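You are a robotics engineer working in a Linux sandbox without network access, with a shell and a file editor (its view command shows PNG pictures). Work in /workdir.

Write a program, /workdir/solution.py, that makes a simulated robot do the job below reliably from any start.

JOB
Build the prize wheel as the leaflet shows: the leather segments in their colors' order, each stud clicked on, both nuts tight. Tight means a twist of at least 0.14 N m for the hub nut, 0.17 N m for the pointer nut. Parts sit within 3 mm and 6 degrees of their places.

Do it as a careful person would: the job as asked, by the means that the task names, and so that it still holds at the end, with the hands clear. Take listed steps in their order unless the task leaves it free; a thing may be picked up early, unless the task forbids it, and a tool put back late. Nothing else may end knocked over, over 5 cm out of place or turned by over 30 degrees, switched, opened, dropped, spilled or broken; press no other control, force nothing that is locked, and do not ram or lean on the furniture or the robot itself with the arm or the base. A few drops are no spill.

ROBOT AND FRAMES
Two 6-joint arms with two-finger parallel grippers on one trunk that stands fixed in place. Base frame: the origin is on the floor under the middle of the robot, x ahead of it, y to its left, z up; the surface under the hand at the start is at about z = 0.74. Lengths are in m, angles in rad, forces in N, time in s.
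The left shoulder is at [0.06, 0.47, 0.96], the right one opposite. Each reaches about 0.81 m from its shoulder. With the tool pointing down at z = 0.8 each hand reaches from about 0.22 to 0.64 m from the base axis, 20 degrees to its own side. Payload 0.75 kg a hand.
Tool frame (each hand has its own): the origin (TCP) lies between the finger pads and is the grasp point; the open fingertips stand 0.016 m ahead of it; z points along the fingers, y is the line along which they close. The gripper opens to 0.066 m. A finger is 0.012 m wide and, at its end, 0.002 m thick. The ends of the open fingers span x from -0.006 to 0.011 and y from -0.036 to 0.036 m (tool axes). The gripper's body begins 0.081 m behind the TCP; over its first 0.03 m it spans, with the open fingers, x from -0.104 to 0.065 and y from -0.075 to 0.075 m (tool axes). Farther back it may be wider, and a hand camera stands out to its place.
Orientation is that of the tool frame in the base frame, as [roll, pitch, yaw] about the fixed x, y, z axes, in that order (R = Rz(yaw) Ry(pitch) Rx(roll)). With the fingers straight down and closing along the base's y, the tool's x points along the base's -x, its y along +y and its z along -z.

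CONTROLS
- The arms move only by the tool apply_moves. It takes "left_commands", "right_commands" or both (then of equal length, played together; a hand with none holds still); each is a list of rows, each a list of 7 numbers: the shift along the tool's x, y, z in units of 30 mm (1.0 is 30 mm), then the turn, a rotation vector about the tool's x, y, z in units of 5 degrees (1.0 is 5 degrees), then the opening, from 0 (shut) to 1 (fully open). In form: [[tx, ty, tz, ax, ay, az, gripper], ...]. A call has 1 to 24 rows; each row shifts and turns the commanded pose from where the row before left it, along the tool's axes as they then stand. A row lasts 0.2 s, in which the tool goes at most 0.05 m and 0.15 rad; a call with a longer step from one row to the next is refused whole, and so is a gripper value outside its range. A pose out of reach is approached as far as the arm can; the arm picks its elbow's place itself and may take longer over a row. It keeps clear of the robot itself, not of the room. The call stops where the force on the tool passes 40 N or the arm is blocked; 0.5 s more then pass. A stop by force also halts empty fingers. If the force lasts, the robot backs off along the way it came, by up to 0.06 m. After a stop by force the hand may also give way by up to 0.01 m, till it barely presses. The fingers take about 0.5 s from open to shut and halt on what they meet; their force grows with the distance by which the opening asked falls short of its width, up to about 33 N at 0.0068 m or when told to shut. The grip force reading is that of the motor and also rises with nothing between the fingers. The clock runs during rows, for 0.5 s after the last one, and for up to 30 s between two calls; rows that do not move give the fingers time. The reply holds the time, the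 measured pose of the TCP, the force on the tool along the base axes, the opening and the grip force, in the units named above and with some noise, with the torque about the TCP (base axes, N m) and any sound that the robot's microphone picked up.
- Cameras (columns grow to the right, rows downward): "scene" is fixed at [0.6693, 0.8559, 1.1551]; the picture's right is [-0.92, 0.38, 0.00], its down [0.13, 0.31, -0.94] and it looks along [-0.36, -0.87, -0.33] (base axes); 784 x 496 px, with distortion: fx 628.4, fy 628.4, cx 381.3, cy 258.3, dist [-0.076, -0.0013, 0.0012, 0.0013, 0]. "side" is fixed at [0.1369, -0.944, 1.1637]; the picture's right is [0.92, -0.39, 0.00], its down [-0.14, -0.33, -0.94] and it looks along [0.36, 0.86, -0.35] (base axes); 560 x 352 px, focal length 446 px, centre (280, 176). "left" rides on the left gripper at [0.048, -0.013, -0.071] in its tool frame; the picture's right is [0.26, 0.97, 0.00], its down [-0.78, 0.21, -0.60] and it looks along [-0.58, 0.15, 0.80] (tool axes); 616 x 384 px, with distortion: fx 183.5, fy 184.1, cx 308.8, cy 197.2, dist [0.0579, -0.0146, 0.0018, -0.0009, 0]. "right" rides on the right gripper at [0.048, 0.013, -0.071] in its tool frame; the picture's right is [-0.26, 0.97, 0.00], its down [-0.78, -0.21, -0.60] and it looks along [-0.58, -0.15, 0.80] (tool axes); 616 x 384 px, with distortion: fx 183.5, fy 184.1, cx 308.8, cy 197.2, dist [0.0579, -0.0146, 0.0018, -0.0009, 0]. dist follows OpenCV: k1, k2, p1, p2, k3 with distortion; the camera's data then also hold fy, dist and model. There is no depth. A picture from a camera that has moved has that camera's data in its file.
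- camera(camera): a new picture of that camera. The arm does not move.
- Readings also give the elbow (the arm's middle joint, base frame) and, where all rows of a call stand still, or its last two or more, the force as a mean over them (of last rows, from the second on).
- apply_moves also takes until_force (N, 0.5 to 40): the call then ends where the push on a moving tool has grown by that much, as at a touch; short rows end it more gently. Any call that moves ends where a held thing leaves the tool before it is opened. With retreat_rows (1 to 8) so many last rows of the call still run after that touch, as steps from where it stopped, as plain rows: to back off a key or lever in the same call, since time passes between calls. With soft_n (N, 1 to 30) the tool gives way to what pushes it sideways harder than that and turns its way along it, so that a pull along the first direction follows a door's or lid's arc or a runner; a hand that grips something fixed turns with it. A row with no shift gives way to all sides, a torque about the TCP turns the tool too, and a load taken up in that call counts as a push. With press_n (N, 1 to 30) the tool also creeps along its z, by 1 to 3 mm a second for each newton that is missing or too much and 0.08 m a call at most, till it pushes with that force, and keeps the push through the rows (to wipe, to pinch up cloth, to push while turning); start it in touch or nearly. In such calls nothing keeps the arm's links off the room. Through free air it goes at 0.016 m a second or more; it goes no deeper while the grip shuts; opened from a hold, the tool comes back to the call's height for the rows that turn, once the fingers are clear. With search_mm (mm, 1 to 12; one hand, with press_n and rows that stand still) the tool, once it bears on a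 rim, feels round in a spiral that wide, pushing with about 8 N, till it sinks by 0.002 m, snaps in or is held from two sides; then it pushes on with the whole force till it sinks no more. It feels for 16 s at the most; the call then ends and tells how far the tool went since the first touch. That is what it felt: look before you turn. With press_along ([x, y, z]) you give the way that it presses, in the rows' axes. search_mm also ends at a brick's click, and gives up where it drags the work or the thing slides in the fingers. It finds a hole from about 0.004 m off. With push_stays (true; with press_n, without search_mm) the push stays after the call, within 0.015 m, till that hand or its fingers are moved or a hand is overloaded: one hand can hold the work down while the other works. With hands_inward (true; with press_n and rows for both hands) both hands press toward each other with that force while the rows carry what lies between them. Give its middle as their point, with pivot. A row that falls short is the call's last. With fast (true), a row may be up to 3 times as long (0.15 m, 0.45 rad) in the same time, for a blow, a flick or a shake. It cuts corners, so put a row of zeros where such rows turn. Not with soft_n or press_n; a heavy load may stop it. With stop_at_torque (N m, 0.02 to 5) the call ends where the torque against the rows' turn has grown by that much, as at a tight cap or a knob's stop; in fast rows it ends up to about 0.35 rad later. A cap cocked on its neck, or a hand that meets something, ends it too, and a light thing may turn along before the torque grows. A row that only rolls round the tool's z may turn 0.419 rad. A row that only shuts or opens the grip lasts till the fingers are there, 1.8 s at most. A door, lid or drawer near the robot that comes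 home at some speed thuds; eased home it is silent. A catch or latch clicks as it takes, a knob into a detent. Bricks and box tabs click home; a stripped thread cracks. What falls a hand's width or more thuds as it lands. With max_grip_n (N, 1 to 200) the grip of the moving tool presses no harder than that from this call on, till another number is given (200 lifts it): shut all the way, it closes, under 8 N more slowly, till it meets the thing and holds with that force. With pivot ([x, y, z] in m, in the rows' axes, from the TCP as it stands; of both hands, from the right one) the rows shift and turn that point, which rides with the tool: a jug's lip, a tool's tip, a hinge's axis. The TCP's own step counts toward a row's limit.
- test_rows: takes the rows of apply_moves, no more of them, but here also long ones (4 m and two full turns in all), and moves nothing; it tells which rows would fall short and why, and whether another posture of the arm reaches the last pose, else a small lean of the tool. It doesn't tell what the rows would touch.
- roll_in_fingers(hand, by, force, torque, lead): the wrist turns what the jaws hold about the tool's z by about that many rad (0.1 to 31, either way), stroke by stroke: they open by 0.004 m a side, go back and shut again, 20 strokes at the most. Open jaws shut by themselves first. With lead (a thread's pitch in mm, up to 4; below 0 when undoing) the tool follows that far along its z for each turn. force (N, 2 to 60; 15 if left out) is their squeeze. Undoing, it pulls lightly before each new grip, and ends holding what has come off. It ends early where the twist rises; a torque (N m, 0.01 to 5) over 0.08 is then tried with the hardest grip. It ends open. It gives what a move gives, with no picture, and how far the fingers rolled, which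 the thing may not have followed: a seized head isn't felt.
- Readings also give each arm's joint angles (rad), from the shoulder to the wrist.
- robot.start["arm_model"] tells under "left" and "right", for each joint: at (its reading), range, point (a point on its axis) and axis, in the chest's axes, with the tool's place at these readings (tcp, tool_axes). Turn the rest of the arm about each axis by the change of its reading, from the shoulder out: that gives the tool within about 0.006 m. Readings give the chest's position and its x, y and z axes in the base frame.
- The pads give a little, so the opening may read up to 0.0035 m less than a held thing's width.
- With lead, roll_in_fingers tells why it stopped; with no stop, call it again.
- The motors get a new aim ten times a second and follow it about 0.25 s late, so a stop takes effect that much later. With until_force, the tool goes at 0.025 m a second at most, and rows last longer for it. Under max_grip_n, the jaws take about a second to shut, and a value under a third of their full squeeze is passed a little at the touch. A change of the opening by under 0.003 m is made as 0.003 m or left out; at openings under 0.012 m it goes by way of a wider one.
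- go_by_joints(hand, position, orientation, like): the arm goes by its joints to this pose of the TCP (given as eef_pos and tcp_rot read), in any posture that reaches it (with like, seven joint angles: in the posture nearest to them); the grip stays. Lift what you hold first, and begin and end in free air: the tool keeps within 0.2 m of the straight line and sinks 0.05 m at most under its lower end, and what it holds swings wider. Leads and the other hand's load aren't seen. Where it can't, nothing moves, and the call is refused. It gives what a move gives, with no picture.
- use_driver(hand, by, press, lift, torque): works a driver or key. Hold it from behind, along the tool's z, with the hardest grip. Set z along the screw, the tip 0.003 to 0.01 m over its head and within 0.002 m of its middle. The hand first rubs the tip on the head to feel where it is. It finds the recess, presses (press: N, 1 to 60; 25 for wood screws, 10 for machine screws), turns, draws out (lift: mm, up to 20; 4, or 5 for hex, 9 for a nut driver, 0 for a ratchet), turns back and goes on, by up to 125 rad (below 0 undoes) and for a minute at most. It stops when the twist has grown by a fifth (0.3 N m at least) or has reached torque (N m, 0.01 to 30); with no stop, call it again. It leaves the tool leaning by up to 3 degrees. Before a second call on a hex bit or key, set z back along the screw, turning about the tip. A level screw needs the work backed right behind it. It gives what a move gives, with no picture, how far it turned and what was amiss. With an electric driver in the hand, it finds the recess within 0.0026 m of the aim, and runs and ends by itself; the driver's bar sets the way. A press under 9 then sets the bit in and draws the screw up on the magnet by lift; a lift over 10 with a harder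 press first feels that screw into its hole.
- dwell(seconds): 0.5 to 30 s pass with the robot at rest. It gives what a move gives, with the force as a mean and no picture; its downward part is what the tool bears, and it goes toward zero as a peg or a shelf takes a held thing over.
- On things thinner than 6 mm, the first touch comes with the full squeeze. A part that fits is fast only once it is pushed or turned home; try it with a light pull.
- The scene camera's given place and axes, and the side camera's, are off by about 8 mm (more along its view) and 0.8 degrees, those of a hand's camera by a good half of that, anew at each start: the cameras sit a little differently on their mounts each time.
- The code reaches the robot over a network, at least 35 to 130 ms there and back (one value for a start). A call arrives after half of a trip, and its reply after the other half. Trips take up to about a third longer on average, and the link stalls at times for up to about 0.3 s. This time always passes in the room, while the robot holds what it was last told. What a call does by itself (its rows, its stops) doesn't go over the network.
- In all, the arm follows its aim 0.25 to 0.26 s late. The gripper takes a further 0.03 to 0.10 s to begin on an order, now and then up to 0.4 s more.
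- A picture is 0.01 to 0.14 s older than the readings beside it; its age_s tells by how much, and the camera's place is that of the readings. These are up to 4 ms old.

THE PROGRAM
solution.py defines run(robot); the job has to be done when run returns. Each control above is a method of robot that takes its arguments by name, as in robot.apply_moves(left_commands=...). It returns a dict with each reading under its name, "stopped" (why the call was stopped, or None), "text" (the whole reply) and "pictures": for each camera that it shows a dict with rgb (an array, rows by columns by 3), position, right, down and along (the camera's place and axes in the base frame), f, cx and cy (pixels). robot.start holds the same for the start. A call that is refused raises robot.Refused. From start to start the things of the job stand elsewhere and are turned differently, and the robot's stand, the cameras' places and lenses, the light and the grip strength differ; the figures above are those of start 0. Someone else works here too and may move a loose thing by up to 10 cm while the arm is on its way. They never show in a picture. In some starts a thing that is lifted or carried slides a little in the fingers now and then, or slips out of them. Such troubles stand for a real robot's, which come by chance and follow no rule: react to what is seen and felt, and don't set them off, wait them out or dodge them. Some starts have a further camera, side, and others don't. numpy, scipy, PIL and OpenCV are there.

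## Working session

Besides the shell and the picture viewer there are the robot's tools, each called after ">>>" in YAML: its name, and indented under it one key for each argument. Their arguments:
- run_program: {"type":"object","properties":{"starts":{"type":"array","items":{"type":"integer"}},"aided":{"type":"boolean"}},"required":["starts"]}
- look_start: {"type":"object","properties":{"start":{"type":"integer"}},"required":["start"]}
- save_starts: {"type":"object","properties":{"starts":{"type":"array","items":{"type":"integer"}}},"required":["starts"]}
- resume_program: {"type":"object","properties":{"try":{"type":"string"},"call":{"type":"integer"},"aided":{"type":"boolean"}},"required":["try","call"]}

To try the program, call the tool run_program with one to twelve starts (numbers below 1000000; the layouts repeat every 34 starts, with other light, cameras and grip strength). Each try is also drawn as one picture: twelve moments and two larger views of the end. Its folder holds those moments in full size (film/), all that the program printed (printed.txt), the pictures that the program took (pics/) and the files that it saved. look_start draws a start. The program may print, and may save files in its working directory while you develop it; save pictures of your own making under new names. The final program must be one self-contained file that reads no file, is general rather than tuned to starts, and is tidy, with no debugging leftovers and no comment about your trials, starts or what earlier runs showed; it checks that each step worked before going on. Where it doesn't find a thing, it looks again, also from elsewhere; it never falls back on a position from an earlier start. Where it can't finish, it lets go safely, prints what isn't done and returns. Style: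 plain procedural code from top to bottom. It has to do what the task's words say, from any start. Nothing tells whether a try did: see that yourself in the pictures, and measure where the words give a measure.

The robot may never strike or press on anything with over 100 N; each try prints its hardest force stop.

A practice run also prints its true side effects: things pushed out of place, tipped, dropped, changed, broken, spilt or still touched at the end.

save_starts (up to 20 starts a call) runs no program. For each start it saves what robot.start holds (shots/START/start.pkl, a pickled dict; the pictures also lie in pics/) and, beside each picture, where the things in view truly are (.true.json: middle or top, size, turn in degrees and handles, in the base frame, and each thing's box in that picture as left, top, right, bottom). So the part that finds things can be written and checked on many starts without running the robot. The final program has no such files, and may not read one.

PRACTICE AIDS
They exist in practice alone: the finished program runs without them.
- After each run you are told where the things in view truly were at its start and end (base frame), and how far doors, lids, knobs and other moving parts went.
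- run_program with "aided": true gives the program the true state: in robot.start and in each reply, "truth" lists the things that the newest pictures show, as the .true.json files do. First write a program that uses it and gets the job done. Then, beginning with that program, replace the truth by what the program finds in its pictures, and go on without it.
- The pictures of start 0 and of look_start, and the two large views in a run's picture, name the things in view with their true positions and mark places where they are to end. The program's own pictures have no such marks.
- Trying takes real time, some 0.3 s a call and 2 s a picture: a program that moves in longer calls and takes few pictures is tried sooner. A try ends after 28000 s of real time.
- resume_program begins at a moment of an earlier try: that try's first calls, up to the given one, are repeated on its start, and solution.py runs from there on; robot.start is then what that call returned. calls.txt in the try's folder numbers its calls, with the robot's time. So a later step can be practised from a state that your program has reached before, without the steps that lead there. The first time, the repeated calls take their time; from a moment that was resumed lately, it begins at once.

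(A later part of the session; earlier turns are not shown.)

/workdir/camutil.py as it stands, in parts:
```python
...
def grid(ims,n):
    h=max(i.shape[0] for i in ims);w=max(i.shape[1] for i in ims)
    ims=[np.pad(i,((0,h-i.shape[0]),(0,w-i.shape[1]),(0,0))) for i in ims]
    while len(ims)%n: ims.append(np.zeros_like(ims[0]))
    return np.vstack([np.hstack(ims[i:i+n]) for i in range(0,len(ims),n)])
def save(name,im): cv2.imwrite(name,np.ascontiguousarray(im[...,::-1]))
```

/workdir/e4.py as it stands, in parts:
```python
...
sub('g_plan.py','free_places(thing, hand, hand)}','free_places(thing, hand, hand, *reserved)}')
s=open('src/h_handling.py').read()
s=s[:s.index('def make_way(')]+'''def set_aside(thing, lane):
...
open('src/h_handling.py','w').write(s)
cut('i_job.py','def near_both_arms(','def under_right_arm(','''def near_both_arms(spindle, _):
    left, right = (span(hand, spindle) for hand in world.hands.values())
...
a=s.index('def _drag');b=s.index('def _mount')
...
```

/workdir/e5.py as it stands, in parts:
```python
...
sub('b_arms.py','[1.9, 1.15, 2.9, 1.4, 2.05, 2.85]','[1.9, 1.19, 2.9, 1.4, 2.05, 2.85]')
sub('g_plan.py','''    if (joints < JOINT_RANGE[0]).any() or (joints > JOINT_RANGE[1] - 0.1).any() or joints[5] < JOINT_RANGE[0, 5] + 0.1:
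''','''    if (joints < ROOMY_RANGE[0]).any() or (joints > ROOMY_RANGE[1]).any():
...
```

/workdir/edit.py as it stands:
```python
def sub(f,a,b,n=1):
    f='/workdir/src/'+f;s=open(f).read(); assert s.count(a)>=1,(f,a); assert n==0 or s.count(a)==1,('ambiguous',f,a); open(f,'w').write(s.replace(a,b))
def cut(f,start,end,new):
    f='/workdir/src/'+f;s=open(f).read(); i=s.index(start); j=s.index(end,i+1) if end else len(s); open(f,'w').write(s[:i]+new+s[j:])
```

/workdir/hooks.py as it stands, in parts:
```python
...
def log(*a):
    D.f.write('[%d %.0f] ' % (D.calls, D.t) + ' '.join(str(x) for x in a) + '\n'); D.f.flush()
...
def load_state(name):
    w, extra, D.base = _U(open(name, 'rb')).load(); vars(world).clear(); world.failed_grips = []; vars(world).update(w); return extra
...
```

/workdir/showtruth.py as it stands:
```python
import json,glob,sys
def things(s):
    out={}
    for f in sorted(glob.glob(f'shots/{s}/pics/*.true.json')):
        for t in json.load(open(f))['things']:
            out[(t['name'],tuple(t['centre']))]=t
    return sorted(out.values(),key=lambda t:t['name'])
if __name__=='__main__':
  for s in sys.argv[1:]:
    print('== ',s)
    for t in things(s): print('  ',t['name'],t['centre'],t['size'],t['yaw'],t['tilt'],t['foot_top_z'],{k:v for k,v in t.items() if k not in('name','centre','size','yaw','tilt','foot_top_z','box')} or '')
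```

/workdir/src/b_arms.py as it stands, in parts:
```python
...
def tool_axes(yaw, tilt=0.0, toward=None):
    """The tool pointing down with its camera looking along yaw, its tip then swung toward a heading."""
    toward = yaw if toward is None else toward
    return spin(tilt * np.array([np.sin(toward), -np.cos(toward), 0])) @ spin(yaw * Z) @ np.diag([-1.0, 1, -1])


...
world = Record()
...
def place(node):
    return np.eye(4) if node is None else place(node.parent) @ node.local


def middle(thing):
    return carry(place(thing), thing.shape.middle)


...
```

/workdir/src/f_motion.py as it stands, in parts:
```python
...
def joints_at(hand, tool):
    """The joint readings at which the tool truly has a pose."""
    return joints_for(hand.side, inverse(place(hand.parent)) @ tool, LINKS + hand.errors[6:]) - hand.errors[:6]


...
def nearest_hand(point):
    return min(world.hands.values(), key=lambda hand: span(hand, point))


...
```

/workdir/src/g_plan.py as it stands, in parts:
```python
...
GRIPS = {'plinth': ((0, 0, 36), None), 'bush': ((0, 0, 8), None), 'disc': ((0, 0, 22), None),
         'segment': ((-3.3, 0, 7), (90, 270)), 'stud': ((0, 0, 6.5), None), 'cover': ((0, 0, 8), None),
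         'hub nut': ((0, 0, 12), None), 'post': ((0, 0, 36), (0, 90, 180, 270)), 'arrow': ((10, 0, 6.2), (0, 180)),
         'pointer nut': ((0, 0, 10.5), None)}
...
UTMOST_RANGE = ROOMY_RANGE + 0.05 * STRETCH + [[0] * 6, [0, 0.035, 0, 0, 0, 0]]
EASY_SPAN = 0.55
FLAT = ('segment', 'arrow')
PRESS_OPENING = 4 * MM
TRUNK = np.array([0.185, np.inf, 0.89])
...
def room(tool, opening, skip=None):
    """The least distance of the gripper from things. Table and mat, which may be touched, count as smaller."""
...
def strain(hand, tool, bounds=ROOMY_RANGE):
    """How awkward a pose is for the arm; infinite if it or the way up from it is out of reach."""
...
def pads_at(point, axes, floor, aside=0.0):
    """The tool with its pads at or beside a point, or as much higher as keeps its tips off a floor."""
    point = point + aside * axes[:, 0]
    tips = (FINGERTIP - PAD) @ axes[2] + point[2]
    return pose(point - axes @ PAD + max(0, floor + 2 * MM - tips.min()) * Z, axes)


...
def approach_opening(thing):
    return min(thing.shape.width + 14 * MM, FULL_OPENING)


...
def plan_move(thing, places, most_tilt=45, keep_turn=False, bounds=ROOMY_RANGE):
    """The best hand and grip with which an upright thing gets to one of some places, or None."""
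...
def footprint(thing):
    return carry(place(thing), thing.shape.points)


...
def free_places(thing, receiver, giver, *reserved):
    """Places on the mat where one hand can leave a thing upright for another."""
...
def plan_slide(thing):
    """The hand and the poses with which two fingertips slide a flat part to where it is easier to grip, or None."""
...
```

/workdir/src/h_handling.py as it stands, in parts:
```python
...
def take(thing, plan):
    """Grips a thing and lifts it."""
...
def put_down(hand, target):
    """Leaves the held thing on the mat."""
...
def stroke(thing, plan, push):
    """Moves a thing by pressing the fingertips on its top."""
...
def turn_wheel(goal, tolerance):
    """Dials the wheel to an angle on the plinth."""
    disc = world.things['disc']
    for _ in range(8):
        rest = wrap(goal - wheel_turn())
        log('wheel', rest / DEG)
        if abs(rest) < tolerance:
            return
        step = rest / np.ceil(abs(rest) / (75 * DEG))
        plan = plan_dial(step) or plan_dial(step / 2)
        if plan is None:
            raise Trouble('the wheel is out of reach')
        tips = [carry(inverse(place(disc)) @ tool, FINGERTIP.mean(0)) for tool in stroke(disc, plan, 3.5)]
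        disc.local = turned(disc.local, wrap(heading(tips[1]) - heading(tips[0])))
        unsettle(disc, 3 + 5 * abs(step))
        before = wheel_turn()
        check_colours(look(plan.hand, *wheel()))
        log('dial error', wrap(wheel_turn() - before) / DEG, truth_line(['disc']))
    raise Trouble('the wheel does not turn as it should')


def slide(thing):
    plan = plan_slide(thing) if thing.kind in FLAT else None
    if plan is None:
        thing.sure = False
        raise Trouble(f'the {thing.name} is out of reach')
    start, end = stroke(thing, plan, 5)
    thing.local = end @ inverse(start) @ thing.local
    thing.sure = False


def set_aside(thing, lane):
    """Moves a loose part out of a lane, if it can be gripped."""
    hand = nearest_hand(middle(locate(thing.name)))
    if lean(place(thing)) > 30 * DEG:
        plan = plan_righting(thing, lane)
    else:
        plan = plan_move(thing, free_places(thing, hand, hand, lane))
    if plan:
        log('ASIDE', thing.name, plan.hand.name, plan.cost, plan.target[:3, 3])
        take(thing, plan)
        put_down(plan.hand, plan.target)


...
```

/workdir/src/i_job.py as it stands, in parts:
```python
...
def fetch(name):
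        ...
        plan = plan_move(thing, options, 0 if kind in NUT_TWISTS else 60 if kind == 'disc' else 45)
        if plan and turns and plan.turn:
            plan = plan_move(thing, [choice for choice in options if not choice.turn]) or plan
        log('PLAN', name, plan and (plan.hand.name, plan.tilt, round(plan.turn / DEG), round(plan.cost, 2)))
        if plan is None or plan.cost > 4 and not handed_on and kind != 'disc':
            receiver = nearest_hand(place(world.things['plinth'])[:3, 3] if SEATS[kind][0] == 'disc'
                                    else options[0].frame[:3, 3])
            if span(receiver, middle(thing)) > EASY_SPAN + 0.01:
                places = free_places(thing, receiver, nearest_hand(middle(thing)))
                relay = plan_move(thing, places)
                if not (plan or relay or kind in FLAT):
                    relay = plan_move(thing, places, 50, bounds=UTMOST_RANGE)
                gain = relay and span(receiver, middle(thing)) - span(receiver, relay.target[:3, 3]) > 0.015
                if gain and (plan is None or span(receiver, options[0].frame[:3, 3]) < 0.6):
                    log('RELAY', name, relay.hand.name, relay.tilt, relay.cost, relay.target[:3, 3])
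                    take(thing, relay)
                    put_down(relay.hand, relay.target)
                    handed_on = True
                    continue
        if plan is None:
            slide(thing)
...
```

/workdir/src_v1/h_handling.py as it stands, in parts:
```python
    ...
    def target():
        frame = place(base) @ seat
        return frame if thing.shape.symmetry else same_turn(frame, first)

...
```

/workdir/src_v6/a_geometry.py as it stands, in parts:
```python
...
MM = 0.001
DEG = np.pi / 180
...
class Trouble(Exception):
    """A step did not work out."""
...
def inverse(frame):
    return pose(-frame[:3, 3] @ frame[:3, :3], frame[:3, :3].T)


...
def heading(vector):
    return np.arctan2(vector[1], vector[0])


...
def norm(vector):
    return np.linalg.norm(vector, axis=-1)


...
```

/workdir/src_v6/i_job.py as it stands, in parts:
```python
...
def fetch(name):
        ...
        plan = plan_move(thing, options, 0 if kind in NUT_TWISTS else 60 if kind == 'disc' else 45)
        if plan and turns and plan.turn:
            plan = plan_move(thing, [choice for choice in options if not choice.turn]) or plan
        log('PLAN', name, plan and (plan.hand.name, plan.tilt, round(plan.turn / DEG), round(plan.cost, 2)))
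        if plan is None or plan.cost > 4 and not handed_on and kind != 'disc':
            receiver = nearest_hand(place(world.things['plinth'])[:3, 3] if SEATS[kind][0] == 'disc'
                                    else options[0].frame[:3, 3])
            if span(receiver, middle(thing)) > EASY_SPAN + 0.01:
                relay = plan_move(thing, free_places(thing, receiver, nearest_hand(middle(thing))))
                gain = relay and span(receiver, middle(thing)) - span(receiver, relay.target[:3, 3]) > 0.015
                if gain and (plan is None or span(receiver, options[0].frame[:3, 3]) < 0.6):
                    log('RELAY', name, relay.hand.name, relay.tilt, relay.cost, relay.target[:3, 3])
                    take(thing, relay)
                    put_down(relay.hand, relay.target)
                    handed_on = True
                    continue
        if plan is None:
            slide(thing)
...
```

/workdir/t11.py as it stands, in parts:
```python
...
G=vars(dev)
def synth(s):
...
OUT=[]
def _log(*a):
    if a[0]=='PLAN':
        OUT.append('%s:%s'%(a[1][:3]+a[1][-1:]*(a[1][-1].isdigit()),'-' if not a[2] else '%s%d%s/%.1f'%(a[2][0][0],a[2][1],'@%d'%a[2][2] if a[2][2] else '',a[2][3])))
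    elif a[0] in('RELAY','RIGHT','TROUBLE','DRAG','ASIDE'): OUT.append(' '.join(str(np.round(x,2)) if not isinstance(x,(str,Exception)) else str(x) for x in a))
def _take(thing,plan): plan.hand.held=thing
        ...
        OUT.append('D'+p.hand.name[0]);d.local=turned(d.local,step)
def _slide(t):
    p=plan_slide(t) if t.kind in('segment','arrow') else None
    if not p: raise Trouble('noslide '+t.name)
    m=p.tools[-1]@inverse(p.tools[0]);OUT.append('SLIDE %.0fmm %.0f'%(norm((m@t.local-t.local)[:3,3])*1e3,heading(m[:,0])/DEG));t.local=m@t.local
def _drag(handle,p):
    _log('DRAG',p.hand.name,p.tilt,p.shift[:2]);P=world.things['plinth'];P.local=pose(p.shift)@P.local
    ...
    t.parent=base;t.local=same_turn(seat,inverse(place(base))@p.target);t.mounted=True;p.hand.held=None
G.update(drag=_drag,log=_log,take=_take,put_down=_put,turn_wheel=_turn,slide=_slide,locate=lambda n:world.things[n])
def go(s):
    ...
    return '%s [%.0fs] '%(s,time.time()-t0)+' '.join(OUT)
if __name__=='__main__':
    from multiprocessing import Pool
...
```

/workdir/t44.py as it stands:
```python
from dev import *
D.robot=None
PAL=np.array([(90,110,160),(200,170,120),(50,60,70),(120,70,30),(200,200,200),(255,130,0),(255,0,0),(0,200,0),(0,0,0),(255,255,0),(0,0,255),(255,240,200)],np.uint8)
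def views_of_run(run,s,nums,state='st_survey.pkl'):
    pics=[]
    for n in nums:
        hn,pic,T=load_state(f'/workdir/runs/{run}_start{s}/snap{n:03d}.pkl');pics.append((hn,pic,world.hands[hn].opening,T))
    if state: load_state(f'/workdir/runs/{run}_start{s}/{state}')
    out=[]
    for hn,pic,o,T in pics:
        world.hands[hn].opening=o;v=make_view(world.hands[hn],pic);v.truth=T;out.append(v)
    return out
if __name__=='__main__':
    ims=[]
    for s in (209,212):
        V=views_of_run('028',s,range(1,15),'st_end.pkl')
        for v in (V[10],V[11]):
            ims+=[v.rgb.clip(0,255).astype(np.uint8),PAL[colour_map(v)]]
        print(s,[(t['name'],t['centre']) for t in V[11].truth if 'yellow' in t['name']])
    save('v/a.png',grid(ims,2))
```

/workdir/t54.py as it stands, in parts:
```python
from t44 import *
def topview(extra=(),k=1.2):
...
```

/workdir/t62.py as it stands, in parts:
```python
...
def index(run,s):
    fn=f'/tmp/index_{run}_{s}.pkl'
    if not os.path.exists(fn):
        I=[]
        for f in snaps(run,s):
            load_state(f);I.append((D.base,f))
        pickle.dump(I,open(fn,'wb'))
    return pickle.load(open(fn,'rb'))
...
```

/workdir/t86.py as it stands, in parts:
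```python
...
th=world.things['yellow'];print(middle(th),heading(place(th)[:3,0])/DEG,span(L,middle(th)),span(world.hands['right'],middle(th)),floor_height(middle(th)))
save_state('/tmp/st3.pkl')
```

```bash
cd /workdir && cat > t87.py <<'E'
import t11
from t11 import *
import t54
def tv():
    src=open('t54.py').read().split("if __name__")[0].replace('from t44 import *','');exec(src,G);return G['topview'](k=0.8)
synth(3);a=tv();th=world.things['yellow'];print(middle(th),heading(place(th)[:3,0])/DEG)
load_state('/tmp/st3.pkl');b=tv();save('v/a.png',grid([a,b],1))
th=world.things['yellow'];R=world.hands['right']
for yaw in (90,270):
  for tilt in range(-45,46,15):
    g=place(th)@pads_at(np.array(GRIPS['segment'][0])*MM,tool_axes(yaw*DEG,tilt*DEG),0);print(yaw,tilt,joints_at(R,g),strain(R,g),room(g,approach_opening(th)))
print([ (t['name'],t['centre'],t['yaw']) for t in things(3) if 'yellow' in t['name'] or 'plinth' in t['name']])
E
python3 t87.py; ls -d runs/*start3 runs/*start37 runs/*start139 runs/*start207 runs/*start105 2>/dev/null
```

```text
[ 0.663 -0.306  0.747] -173.0
90 -45 [0.083 0.825 1.592 1.649 0.272 1.208] inf 0.0005836908825764251
90 -30 [0.115 0.845 1.392 0.419 0.443 2.448] 0.6868104652889958 0.0005791666666666571
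90 -15 [0.147 0.954 1.082 0.109 0.86  2.757] inf 0.0007821606370387022
90 0 [ 0.176  1.231  0.493 -0.     1.417  2.847] inf 0.0008295454545454721
90 15 [ 0.201  1.386  0.196 -0.071  1.812  2.863] inf 0.0005643212740774326
90 30 [ 0.22   1.413  0.196 -0.14   2.039  2.86 ] inf 0.0005791666666666571
90 45 [ 0.235  1.454  0.196 -0.215  2.251  2.837] inf 0.0005951482074986751
270 -45 [ 0.237  1.461  0.196 -0.212  2.245 -0.301] inf 0.0005951482074986751
270 -30 [ 0.222  1.418  0.196 -0.138  2.034 -0.279] inf 0.0005791666666666571
270 -15 [ 0.203  1.389  0.196 -0.071  1.809 -0.276] inf 0.0005643212740774049
270 0 [ 0.18   1.379  0.196 -0.     1.567 -0.292] inf 0.0008295454545454721
270 15 [ 0.151  0.975  1.031  0.105  0.889 -0.376] 0.019655518897799873 0.0007094995656454274
270 30 [ 0.119  0.852  1.36   0.395  0.464 -0.665] 0.12219085873821457 0.0005791666666666571
270 45 [ 0.087  0.821  1.572  1.57   0.269 -1.849] inf 0.0005029296981189373
[('wheel plinth', [0.478, 0.04, 0.8], -90.0), ('yellow leather segment', [0.663, -0.306, 0.754], -173.0)]
runs/017_start105
runs/018_start105
runs/025_start139
runs/028_start207
```

View /workdir/v/a.png

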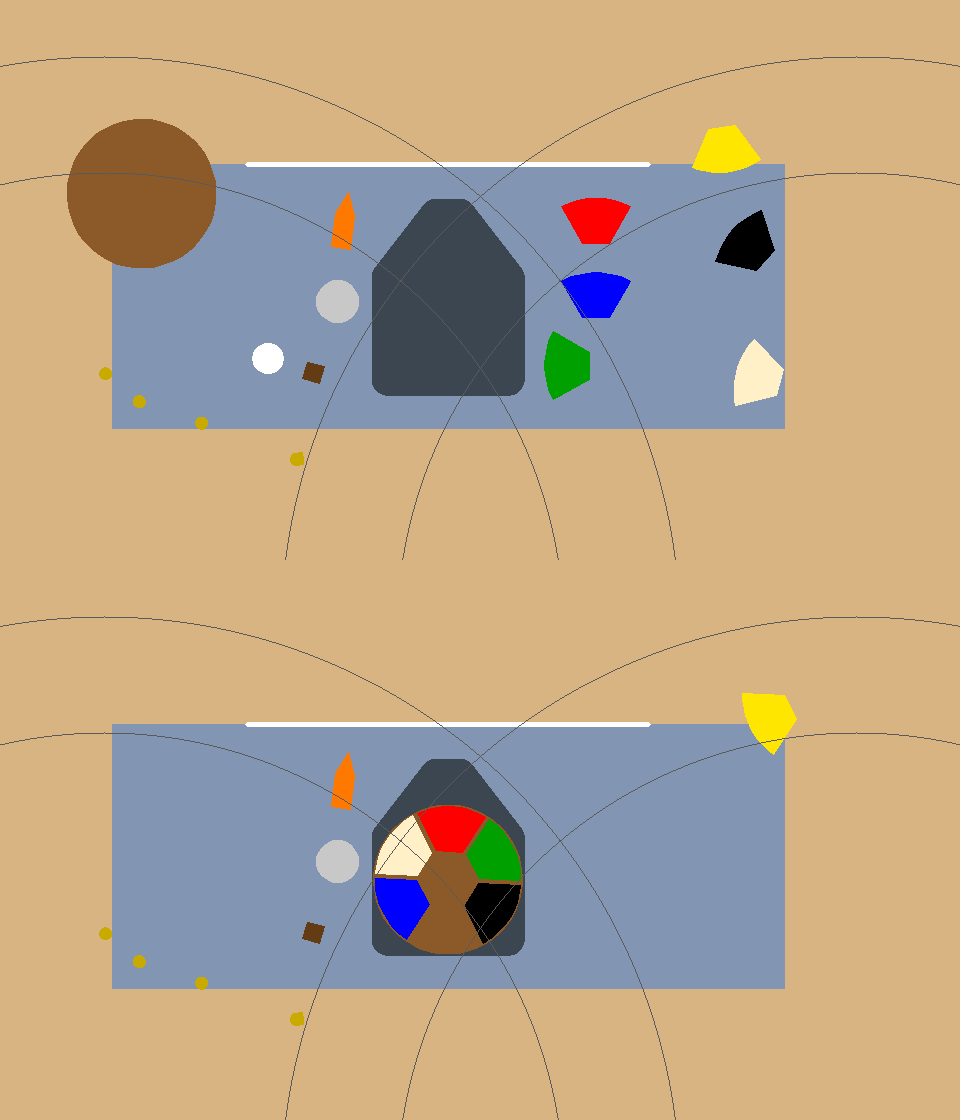

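```bash
cd /workdir && ls runs/028_start207/ | grep st_ ; grep -n "yellow\|TROUBLE" runs/028_start207/log.txt | cut -c1-200 | tail -30; python3 - <<'E'
from showtruth import things
for s in range(34):
    o=[(t['name'].split()[0] if 'segment' in t['name'] else t['name'].split()[-1],t['centre'],t['yaw'],t['tilt']) for t in things(s) if t['tilt']>2 and 'stud' not in t['name'] and 'leaflet' not in t['name']]
    if o: print(s,o)
E
cat src/d_search.py
```

```text
st_aligned.pkl
st_arrow.pkl
st_arrow_held.pkl
st_black.pkl
st_black_held.pkl
st_blue.pkl
st_blue_held.pkl
st_bush.pkl
st_bush_held.pkl
st_clicked.pkl
st_cover.pkl
st_cover_held.pkl
st_cream.pkl
st_cream_held.pkl
st_disc.pkl
st_disc_held.pkl
st_dragged.pkl
st_end.pkl
st_green.pkl
st_green_held.pkl
st_hub nut.pkl
st_hub nut_held.pkl
st_hub nut_on.pkl
st_pointer nut.pkl
st_pointer nut_held.pkl
st_pointer nut_on.pkl
st_post.pkl
st_post_held.pkl
st_red.pkl
st_red_held.pkl
st_stud 1.pkl
st_stud 1_held.pkl
st_stud 2.pkl
st_stud 2_held.pkl
st_stud 3.pkl
st_stud 3_held.pkl
st_stud 4.pkl
st_stud 4_held.pkl
st_stud 5.pkl
st_stud 5_held.pkl
st_stud 6.pkl
st_stud 6_held.pkl
st_survey.pkl
st_yellow.pkl
st_yellow_held.pkl
158:[273 410] PLAN yellow None
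163:[285 433] located yellow [ 0.661 -0.361  0.74 ] lean 16 T:[-2. -4. 15.] y171 t16 z[0.739, 0.772]
164:[285 433] PLAN yellow None
166:[287 439] TROUBLE the yellow is not where it was
169:[293 452] located yellow [ 0.658 -0.366  0.748] lean 15 T:[1. 1. 7.] y171 t16 z[0.739, 0.772]
170:[293 452] PLAN yellow None
172:[295 458] TROUBLE the yellow is not where it was
175:[300 470] located yellow [ 0.658 -0.368  0.743] lean 16 T:[ 1.  3. 12.] y171 t16 z[0.739, 0.772]
176:[300 470] PLAN yellow None
178:[302 475] TROUBLE the yellow is not where it was
181:[307 488] located yellow [ 0.656 -0.364  0.749] lean 5 T:[ 3. -1.  6.] y171 t16 z[0.739, 0.772]
182:[307 488] PLAN yellow None
187:[319 510] located yellow [ 0.655 -0.368  0.749] lean 7 T:[ 2. -3.  7.] y155 t16 z[0.737, 0.774]
188:[319 510] PLAN yellow ('right', 30, 0, np.float64(6.28))
191:[323 516] TROUBLE the yellow cannot be gripped as planned
194:[329 530] located yellow [ 0.657 -0.368  0.745] lean 7 T:[ 0. -3. 11.] y155 t16 z[0.737, 0.774]
195:[329 530] PLAN yellow None
200:[341 553] located yellow [ 0.65  -0.38   0.752] lean 24 T:[8. 1. 4.] y138 t16 z[0.735, 0.776]
201:[341 553] PLAN yellow None
206:[353 575] located yellow [ 0.639 -0.412  0.745] lean 2 T:[ 4. -0.  2.] y103 t0 z[0.74, 0.754]
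207:[353 575] PLAN yellow ('right', 15, 0, np.float64(5.06))
210:[360 585] grasp yellow [-8.  -0.5 -9.8 -0.1 -1.1 -0.1]
213:[363 587] STATE yellow_held call 363
226:[385 611] LEFT yellow [-1.7 -0.2 -0.1 -1.2 -0.1  0. ] T:[ 4. -3. -0.] y169 t0 z[0.796, 0.81]
227:[385 611] STATE yellow call 385
0 [('yellow', [0.668, -0.36, 0.754], 134.0, 13)]
3 [('yellow', [0.663, -0.306, 0.754], -173.0, 15)]
11 [('yellow', [0.659, -0.405, 0.756], 77.0, 12)]
14 [('yellow', [0.669, -0.396, 0.754], -173.0, 13)]
18 [('black', [0.601, -0.451, 0.758], -96.0, 15)]
24 [('yellow', [0.72, -0.404, 0.754], -104.0, 11)]
26 [('yellow', [0.651, -0.481, 0.758], 41.0, 15)]


# ---------------------------------------------------------------- finding parts by their colour

# Brightness, red over green and green over blue, as logarithms relative to the mat: mean and Cholesky factor.
COLOURS = {
    'mat': ((-0.01, 0.00, 0.00), (0.097, -0.001, 0.015, 0.001, -0.001, 0.015)),
    'wood': ((0.03, 0.29, 0.48), (0.171, -0.032, 0.035, -0.047, 0.049, 0.054)),
    'slate': ((-0.57, -0.04, 0.04), (0.362, 0.035, 0.033, 0.023, -0.001, 0.021)),
    'brown': ((-0.51, 0.39, 0.41), (0.318, -0.008, 0.070, -0.002, 0.106, 0.058)),
    'silver': ((-0.01, 0.09, 0.07), (0.482, -0.006, 0.068, 0.028, 0.027, 0.033)),
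    'orange': ((-0.33, 0.73, 0.57), (0.383, -0.065, 0.113, -0.042, 0.174, 0.087)),
    'red': ((-0.72, 1.09, 0.12), (0.390, -0.131, 0.205, 0.019, 0.021, 0.036)),
    'green': ((-0.64, -0.38, 0.45), (0.387, 0.083, 0.103, -0.031, -0.071, 0.041)),
    'black': ((-1.10, 0.14, 0.08), (0.442, 0.003, 0.045, 0.027, 0.021, 0.036)),
    'yellow': ((-0.38, 0.35, 1.22), (0.294, -0.013, 0.045, -0.130, 0.110, 0.220)),
    'blue': ((-0.53, -0.23, -0.34), (0.341, 0.064, 0.088, 0.043, 0.066, 0.034)),
    'cream': ((0.16, 0.17, 0.28), (0.311, -0.008, 0.036, -0.001, 0.017, 0.025)),
}


def tones_of(view):
    return np.log(cv2.GaussianBlur(view.rgb, (0, 0), 0.6).clip(0) + 8) @ np.float32(
        [[1 / 3, 1, 0], [1 / 3, -1, 1], [1 / 3, 0, -1]])


def mat_tone(tones, rough):
    """The mat's colour among some pixels, of which the darker ones show shadows or the plinth."""
    alike = tones[(abs(tones - rough) < [0.5, 0.05, 0.05]).all(-1)]
    if len(alike) < 1500:
        return rough
    return np.median(alike[alike[:, 0] > np.percentile(alike[:, 0], 80) - 0.2], 0)


def learn_cast(views):
    """Learns how the mat looks to a camera from the middle of the work area."""
    tones, grid = [], np.dstack(np.meshgrid(np.arange(330, 580, 3), np.arange(-250, 250, 3), [MAT / MM])) * MM
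    for view in views:
        enter(view)
        seen = carry(inverse(place(view.hand.camera)), grid)
        pixels = project(view, seen).astype(np.float32)
        shown = cv2.remap(open_pixels(view, blockers(view), 9), pixels, None, cv2.INTER_NEAREST) > 0
        tones.append(cv2.remap(tones_of(view), pixels, None, cv2.INTER_NEAREST)[shown & (seen[..., 2] > 0.02)])
    tones = np.vstack(tones)
    views[0].hand.mat_tone = mat_tone(tones, np.median(tones[tones[:, 0] > np.median(tones[:, 0])], 0))


def colour_map(view):
    """The name of each pixel's colour."""
    if view.colours is None:
        tones = tones_of(view)
        tones -= mat_tone(tones[view.inside], view.hand.mat_tone)
        glaring, unclipped = view.rgb[..., 0] > 245, tones.copy()
        unclipped[glaring, 0] = 0.2
        unclipped[glaring, 1] = np.maximum(tones[glaring, 1], 0.6 * tones[glaring, 2])
        costs = []
        for mean, spread in COLOURS.values():
            factor = np.zeros((3, 3), np.float32)
            factor[np.tril_indices(3)] = spread
            scaled = (np.array([tones, unclipped]) - np.float32(mean)) @ np.linalg.inv(factor).T
            costs.append(np.einsum('hijk,hijk->hij', scaled, scaled).min(0) / 2 + np.log(factor.diagonal()).sum())
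        view.colours = np.argmin(costs, 0).astype(np.uint8)
    return view.colours


def paint(view, shape, frame, canvas, corner=(0, 0)):
    """Fills a shape's silhouette into a part of the picture."""
    for hull in shape.hulls:
        seen = carry(frame, hull.points)
        if seen[:, 2].max() > 0.01:
            pixels = (project(view, seen) - corner).clip(-8000, 8000)
            cv2.fillConvexPoly(canvas, cv2.convexHull((pixels * 4).astype(np.int32)), 1, cv2.LINE_8, 2)
    return canvas


def spot(view, pixels, height):
    """Where the rays of pixels meet a level plane, and how deep in the picture that is."""
    camera = place(view.hand.camera)
    rays = (pixels - view.lens[:2, 2]) / view.lens.diagonal()[:2] @ camera[:3, :2].T + camera[:3, 2]
    depth = (height - camera[2, 3]) / np.minimum(rays[..., 2], -1e-3)
    return camera[:3, 3] + depth[..., None] * rays, depth


def pixel_grid(view):
    return np.dstack(np.indices(view.inside.shape, np.float32)[::-1])


def disk(size):
    return cv2.getStructuringElement(cv2.MORPH_ELLIPSE, (size, size))


def open_pixels(view, bodies, margin):
    """The mask of the pixels that none of the bodies covers."""
    taken = (~view.inside).astype(np.uint8)
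    for body in bodies:
        paint(view, *body, taken)
    return 1 - cv2.dilate(taken, disk(margin))


def on_mat(points, margin=0.0):
    """Whether points lie over the mat, at least a margin inside its edge."""
    return (abs(carry(inverse(place(world.things['mat'])), points)[..., :2]) < MAT_SIZE / 2 - margin).all(-1)


def wheel():
    """The big parts that show where the wheel stands, the lowest first."""
    return [thing for thing in map(world.things.get, ('plinth', 'disc', *SEGMENTS, 'cover'))
            if thing and (thing.mounted or thing.kind == 'plinth')]


def mounted(kind):
    return [thing for thing in world.things.values() if thing.kind == kind and thing.mounted]


def floor_height(points):
    """The height of what lies under points: the table, the mat or a part of the wheel."""
    if 'mat' not in world.things:
        return MAT
    heights = np.where(on_mat(points), MAT, TABLE)
    for thing in wheel():
        frame, slab = place(thing), thing.shape.hulls[0]
        near = thing.sure & (norm((points - carry(frame, slab.middle))[..., :2]) < slab.radius)
        if near.any():
            inner = carry(inverse(frame), points[near]) * [1, 1, 0] + slab.middle[2] * Z
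            inside = (inner @ slab.planes[:, :3].T + slab.planes[:, 3]).max(-1) < 0
            heights[near] = np.where(inside, round(frame[2, 3] + 2 * slab.middle[2], 3), heights[near])
    return heights[()]


def in_work_area(points):
    """Leaves out what lies beyond the table or far from the mat."""
    inside = (points[..., 0] > 0.17) & (points[..., 0] < 0.82) & (abs(points[..., 1]) < 0.78)
    if 'mat' in world.things:
        offset = points - place(world.things['mat'])[:3, 3]
        inside &= (offset[..., 0] > -MAT_SIZE[0] / 2 - 0.05) & (abs(offset[..., 1]) < 0.58)
    return inside


def stances(kind, tumbled):
    """The ways in which a part may rest, as rotations."""
    symmetry = SHAPES[kind].symmetry
    yaws = np.arange(0, 360 / symmetry, 15) * DEG if symmetry else [0]
    found = [spin(yaw * Z) for yaw in yaws]
    if tumbled and kind in ('bush', 'post', 'hub nut'):
        found += [spin(yaw * Z) @ spin(90 * DEG * Y) for yaw in np.arange(0, 360, 22.5) * DEG]
    if tumbled and kind == 'hub nut':
        found.append(spin(np.pi * X))
    return found


def rested(shape, rotation, point):
    """The pose of a shape that lies with its middle over a point."""
    position = point - rotation @ shape.middle
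    position[2] = floor_height(point) - (shape.points @ rotation[2]).min()
    return pose(position, rotation)


def resting_doubt(shape, frame, shift=0.03, turn=0.4):
    """The covariance of a part's pose that its resting on the mat or the table leaves."""
    outline = carry(frame, shape.points)
    if 'mat' not in world.things:
        height, tilt = 5 * MM, 0.03
    elif outline[:, 2].min() > MAT + 0.01:
        height, tilt = 6 * MM, 0.25
    elif on_mat(carry(frame, shape.middle), 6 * MM) or not on_mat(outline, -4 * MM).any():
        height, tilt = 0.3 * MM, 0.003
    else:
        height, tilt = 6 * MM, 0.15
    if abs(wrap(lean(frame), 90 * DEG)) > 5 * DEG:
        tilt = 0.15
    axes = adjoint(inverse(frame) @ pose(carry(frame, shape.middle)))
    return axes @ np.diag(np.square([shift, shift, height, tilt, tilt, turn])) @ axes.T


def cover_blob(view, shape, rotation, point, blob, free, corner):
    """Slides a shape's silhouette onto a patch of colour. Gives how well they agree, and the pose."""
    to_camera = inverse(place(view.hand.camera))
    for _ in range(4):
        frame = rested(shape, rotation, point)
        full = paint(view, shape, to_camera @ frame, np.zeros_like(blob), corner)
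        size = 2 * int(2 + 0.15 * np.sqrt(np.count_nonzero(full))) + 1
        near = cv2.dilate(full, np.ones((size, size))) & blob
        own, other = cv2.moments(full & free), cv2.moments(near)
        if min(own['m00'], other['m00']) < 12:
            return 0.0, frame
        centres = np.array([[m['m10'] / m['m00'], m['m01'] / m['m00']] for m in (own, other)]) + corner
        point = point + np.diff(spot(view, centres, carry(frame, shape.middle)[2])[0], axis=0)[0]
    shared = np.count_nonzero(full & near)
    return shared / (own['m00'] + other['m00'] - shared), frame


def patch_of(view, colour, scale, radius):
    """The mask of a colour, with the holes filled that a bore or a gleam leaves in a part of that radius."""
    blob = (colour_map(view) == list(COLOURS).index(colour)).astype(np.uint8)
    blob = cv2.morphologyEx(cv2.morphologyEx(blob, cv2.MORPH_OPEN, np.ones((2, 2))), cv2.MORPH_CLOSE, disk(5))
    holes = cv2.connectedComponents(1 - blob, connectivity=4)[1]
    return blob | (np.bincount(holes.ravel(), scale.ravel() ** -2.0)[holes] < 0.6 * radius ** 2)


def search(view, kind, colour, skip, floor, tumbled, around):
    """The sightings of a kind of part at about a floor's height that the view holds, apart from known things."""
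    shape, camera = SHAPES[kind], place(view.hand.camera)
    others = blockers(view, list(skip) + [world.things.get('mat')])
    free = open_pixels(view, others, 3)
    ground, depth = spot(view, pixel_grid(view), floor + shape.height / 2)
    scale, girth = view.lens[0, 0] / depth, np.ptp(shape.points, axis=0)[:2].min()
    blob = patch_of(view, colour, scale, shape.radius) & free
    thickness = cv2.distanceTransform(blob, cv2.DIST_L2, 5) / scale
    cores = in_work_area(ground) & (norm(ground - camera[:3, 3]) < 1.7 * (camera[2, 3] - MAT))
    cores &= (thickness == cv2.dilate(thickness, disk(7))) & (thickness < 1.5 * shape.radius)
    if around is not None:
        cores &= norm(ground[..., :2] - around[:2]) < 0.04
    found = []
    for _ in range(8):
        row, column = np.unravel_index((thickness * cores).argmax(), cores.shape)
        if not cores[row, column] or thickness[row, column] < 0.25 * girth:
            break
        cores &= norm(ground - ground[row, column]) > shape.radius
        span = int(3 * shape.radius * scale[row, column])
        corner = np.maximum([column - span, row - span], 0)
        window = np.s_[corner[1]:row + span, corner[0]:column + span]
        covers = [cover_blob(view, shape, rotation, ground[row, column], blob[window], free[window], corner)
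                  for rotation in stances(kind, tumbled)]
        covers = [(overlap - 0.2 * (lean(frame) > 0.1), frame) for overlap, frame in covers if overlap > 0.45]
        reaches = [r for r in (12, 9, 6, 4) if r < 0.3 * shape.radius * scale[row, column]] + [3, 2, 2, 1.5]
        fits = []
        for overlap, frame in sorted(covers, key=lambda cover: -cover[0])[:4]:
            start, rows = inverse(camera) @ frame, adjoint(inverse(frame)) @ sway(view.hand.camera)
            doubt = resting_doubt(shape, frame) + rows @ world.covariance @ rows.T
            fit = fit_shape(view, shape, start, start, doubt, others, reaches)
            if fit and fit.shown > 0.4 and fit.score > 0.5:
                fit.view, fit.rest, fit.point = view, frame, carry(camera @ fit.frame, shape.middle)
                fit.merit = fit.score + 0.5 * overlap + 0.2 * fit.shown
                fits.append(fit)
        found += sorted(fits, key=lambda fit: -fit.merit)[:1]
    return found
```

```bash
cd /workdir && python3 - <<'E'
from edit import *
sub('i_job.py',"""                places = free_places(thing, receiver, nearest_hand(middle(thing)))
                relay = plan_move(thing, places)
                if not (plan or relay or kind in FLAT):
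                    relay = plan_move(thing, places, 50, bounds=UTMOST_RANGE)
""","""                relay = plan_move(thing, free_places(thing, receiver, nearest_hand(middle(thing))))
""")
sub('i_job.py',"""        if plan is None:
            slide(thing)
""","""        if plan is None:
            bring_nearer(thing)
""")
sub('g_plan.py',"FLAT = ('segment', 'arrow')\n","")
cut('h_handling.py','def slide(thing):','def set_aside','''def bring_nearer(thing):
    """Gets a part that no good grip suits into the open: it is slid if flat, or else taken at full stretch."""
    plan = plan_slide(thing) if thing.kind in ('segment', 'arrow') else None
    if plan:
        start, end = stroke(thing, plan, 5)
        thing.local, thing.sure = end @ inverse(start) @ thing.local, False
        return
    hand = nearest_hand(middle(thing))
    plan = plan_move(thing, free_places(thing, hand, hand, footprint(thing)), 50, bounds=UTMOST_RANGE)
    if plan is None:
        thing.sure = False
        raise Trouble(f'the {thing.name} is out of reach')
    log('UTMOST', thing.name, plan.hand.name, plan.tilt, plan.cost, plan.target[:3, 3])
    take(thing, plan)
    put_down(plan.hand, plan.target)


''')
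s=open('t11.py').read()
a=s.index('def _slide');b=s.index('def _drag')
s=s[:a]+'''def _stroke(t,p,push):
    m=p.tools[-1]@inverse(p.tools[0]);OUT.append('SLIDE %.0fmm %.0f'%(norm((m@t.local-t.local)[:3,3])*1e3,heading(m[:,0])/DEG));return p.tools[0],p.tools[-1]
'''+s[b:]
s=s.replace('slide=_slide','stroke=_stroke').replace("'DRAG','ASIDE')","'DRAG','ASIDE','UTMOST')")
open('t11.py','w').write(s)
E
./build.sh full.py && python3 lint.py 2>&1 | grep -v "unused local"; timeout 550 python3 t11.py runs/035_start228/st_survey.pkl runs/028_start207/st_survey.pkl; ls -d runs/028* runs/029* runs/030*
```

```text
unused ['CUBE', 'load_state', 'os', 'run']
runs/035_start228/st_survey.pkl [73s] ASIDE stud 2 left 2.0 [0.41 0.05 0.75] DRAG right 5 [-0.05  0.02] span 0.690 bus:l35/4.1 dis:l35/2.5 blu:r0/1.1 cre:r-10/2.5 red:r-25@-30/5.9 Dr red:r-25/4.9 gre:r-5/2.4 bla:r0/1.5 yel:r45@30/6.9 RELAY yellow right -45 4.22 [ 0.58 -0.44  0.75] yel:r0/1.4 stu1:l15/2.4 stu2:r20/2.7 stu3:l-30/3.3 stu4:r25/2.9 stu5:l-30/3.3 stu6:- UTMOST stud 6 left 50 7.41 [0.54 0.21 0.75] stu6:l20@-90/4.0 Dr Dr stu6:l20/2.5 DRAG right 0 [ 0.   -0.22] cov:- RELAY cover left 20 3.96 [ 0.41 -0.05  0.75] cov:r0/0.0 Dr Dr hub:- RELAY hub nut left 10 3.21 [ 0.4  -0.04  0.75] hub:r0/0.0 pos:r-35/2.9 arr:- SLIDE 75mm 35 arr:- RELAY arrow left 20 4.1 [ 0.41 -0.04  0.75] arr:r0/0.3 poi:- RELAY pointer nut left 15 3.38 [ 0.41 -0.05  0.75] poi:r0/0.0
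runs/028_start207/st_survey.pkl [49s] span 0.579 bus:l5/1.4 dis:l5/0.6 blu:r-10/2.3 cre:r0@90/3.4 Dl Dl cre:r0/2.0 red:r-20@75/4.4 Dl Dl red:r-20/3.1 gre:r10/2.4 bla:r0@105/3.6 Dl Dl bla:r0/2.0 yel:- SLIDE 18mm -35 yel:r-35/4.0 stu1:l0/1.2 stu2:l0/1.3 stu3:l5/1.5 stu4:l10/2.1 stu5:l0@75/3.1 Dl Dl stu5:l0/1.8 stu6:l0@60/2.5 Dl stu6:l0/1.2 DRAG right 20 [-0.05 -0.23] cov:- RELAY cover left 5 1.54 [ 0.37 -0.02  0.75] cov:r0/0.0 Dr Dr hub:- RELAY hub nut left 0 1.43 [ 0.36 -0.01  0.75] hub:r0/0.0 pos:- RELAY post left 0 1.1 [ 0.36 -0.01  0.75] pos:r0/0.1 arr:- RELAY arrow left 5 1.97 [0.35 0.01 0.75] arr:r0/0.3 poi:- RELAY pointer nut left 0 1.3 [ 0.36 -0.01  0.75] poi:r0/0.0
runs/028_start204
runs/028_start205
runs/028_start206
runs/028_start207
runs/028_start208
runs/028_start209
runs/028_start210
runs/028_start211
runs/028_start212
runs/028_start213
runs/028_start214
runs/028_start215
runs/029_start247
runs/029_start251
runs/029_start253
runs/029_start254
runs/029_start256
runs/029_start257
runs/029_start264
runs/029_start269
runs/030_start251
runs/030_start253
```

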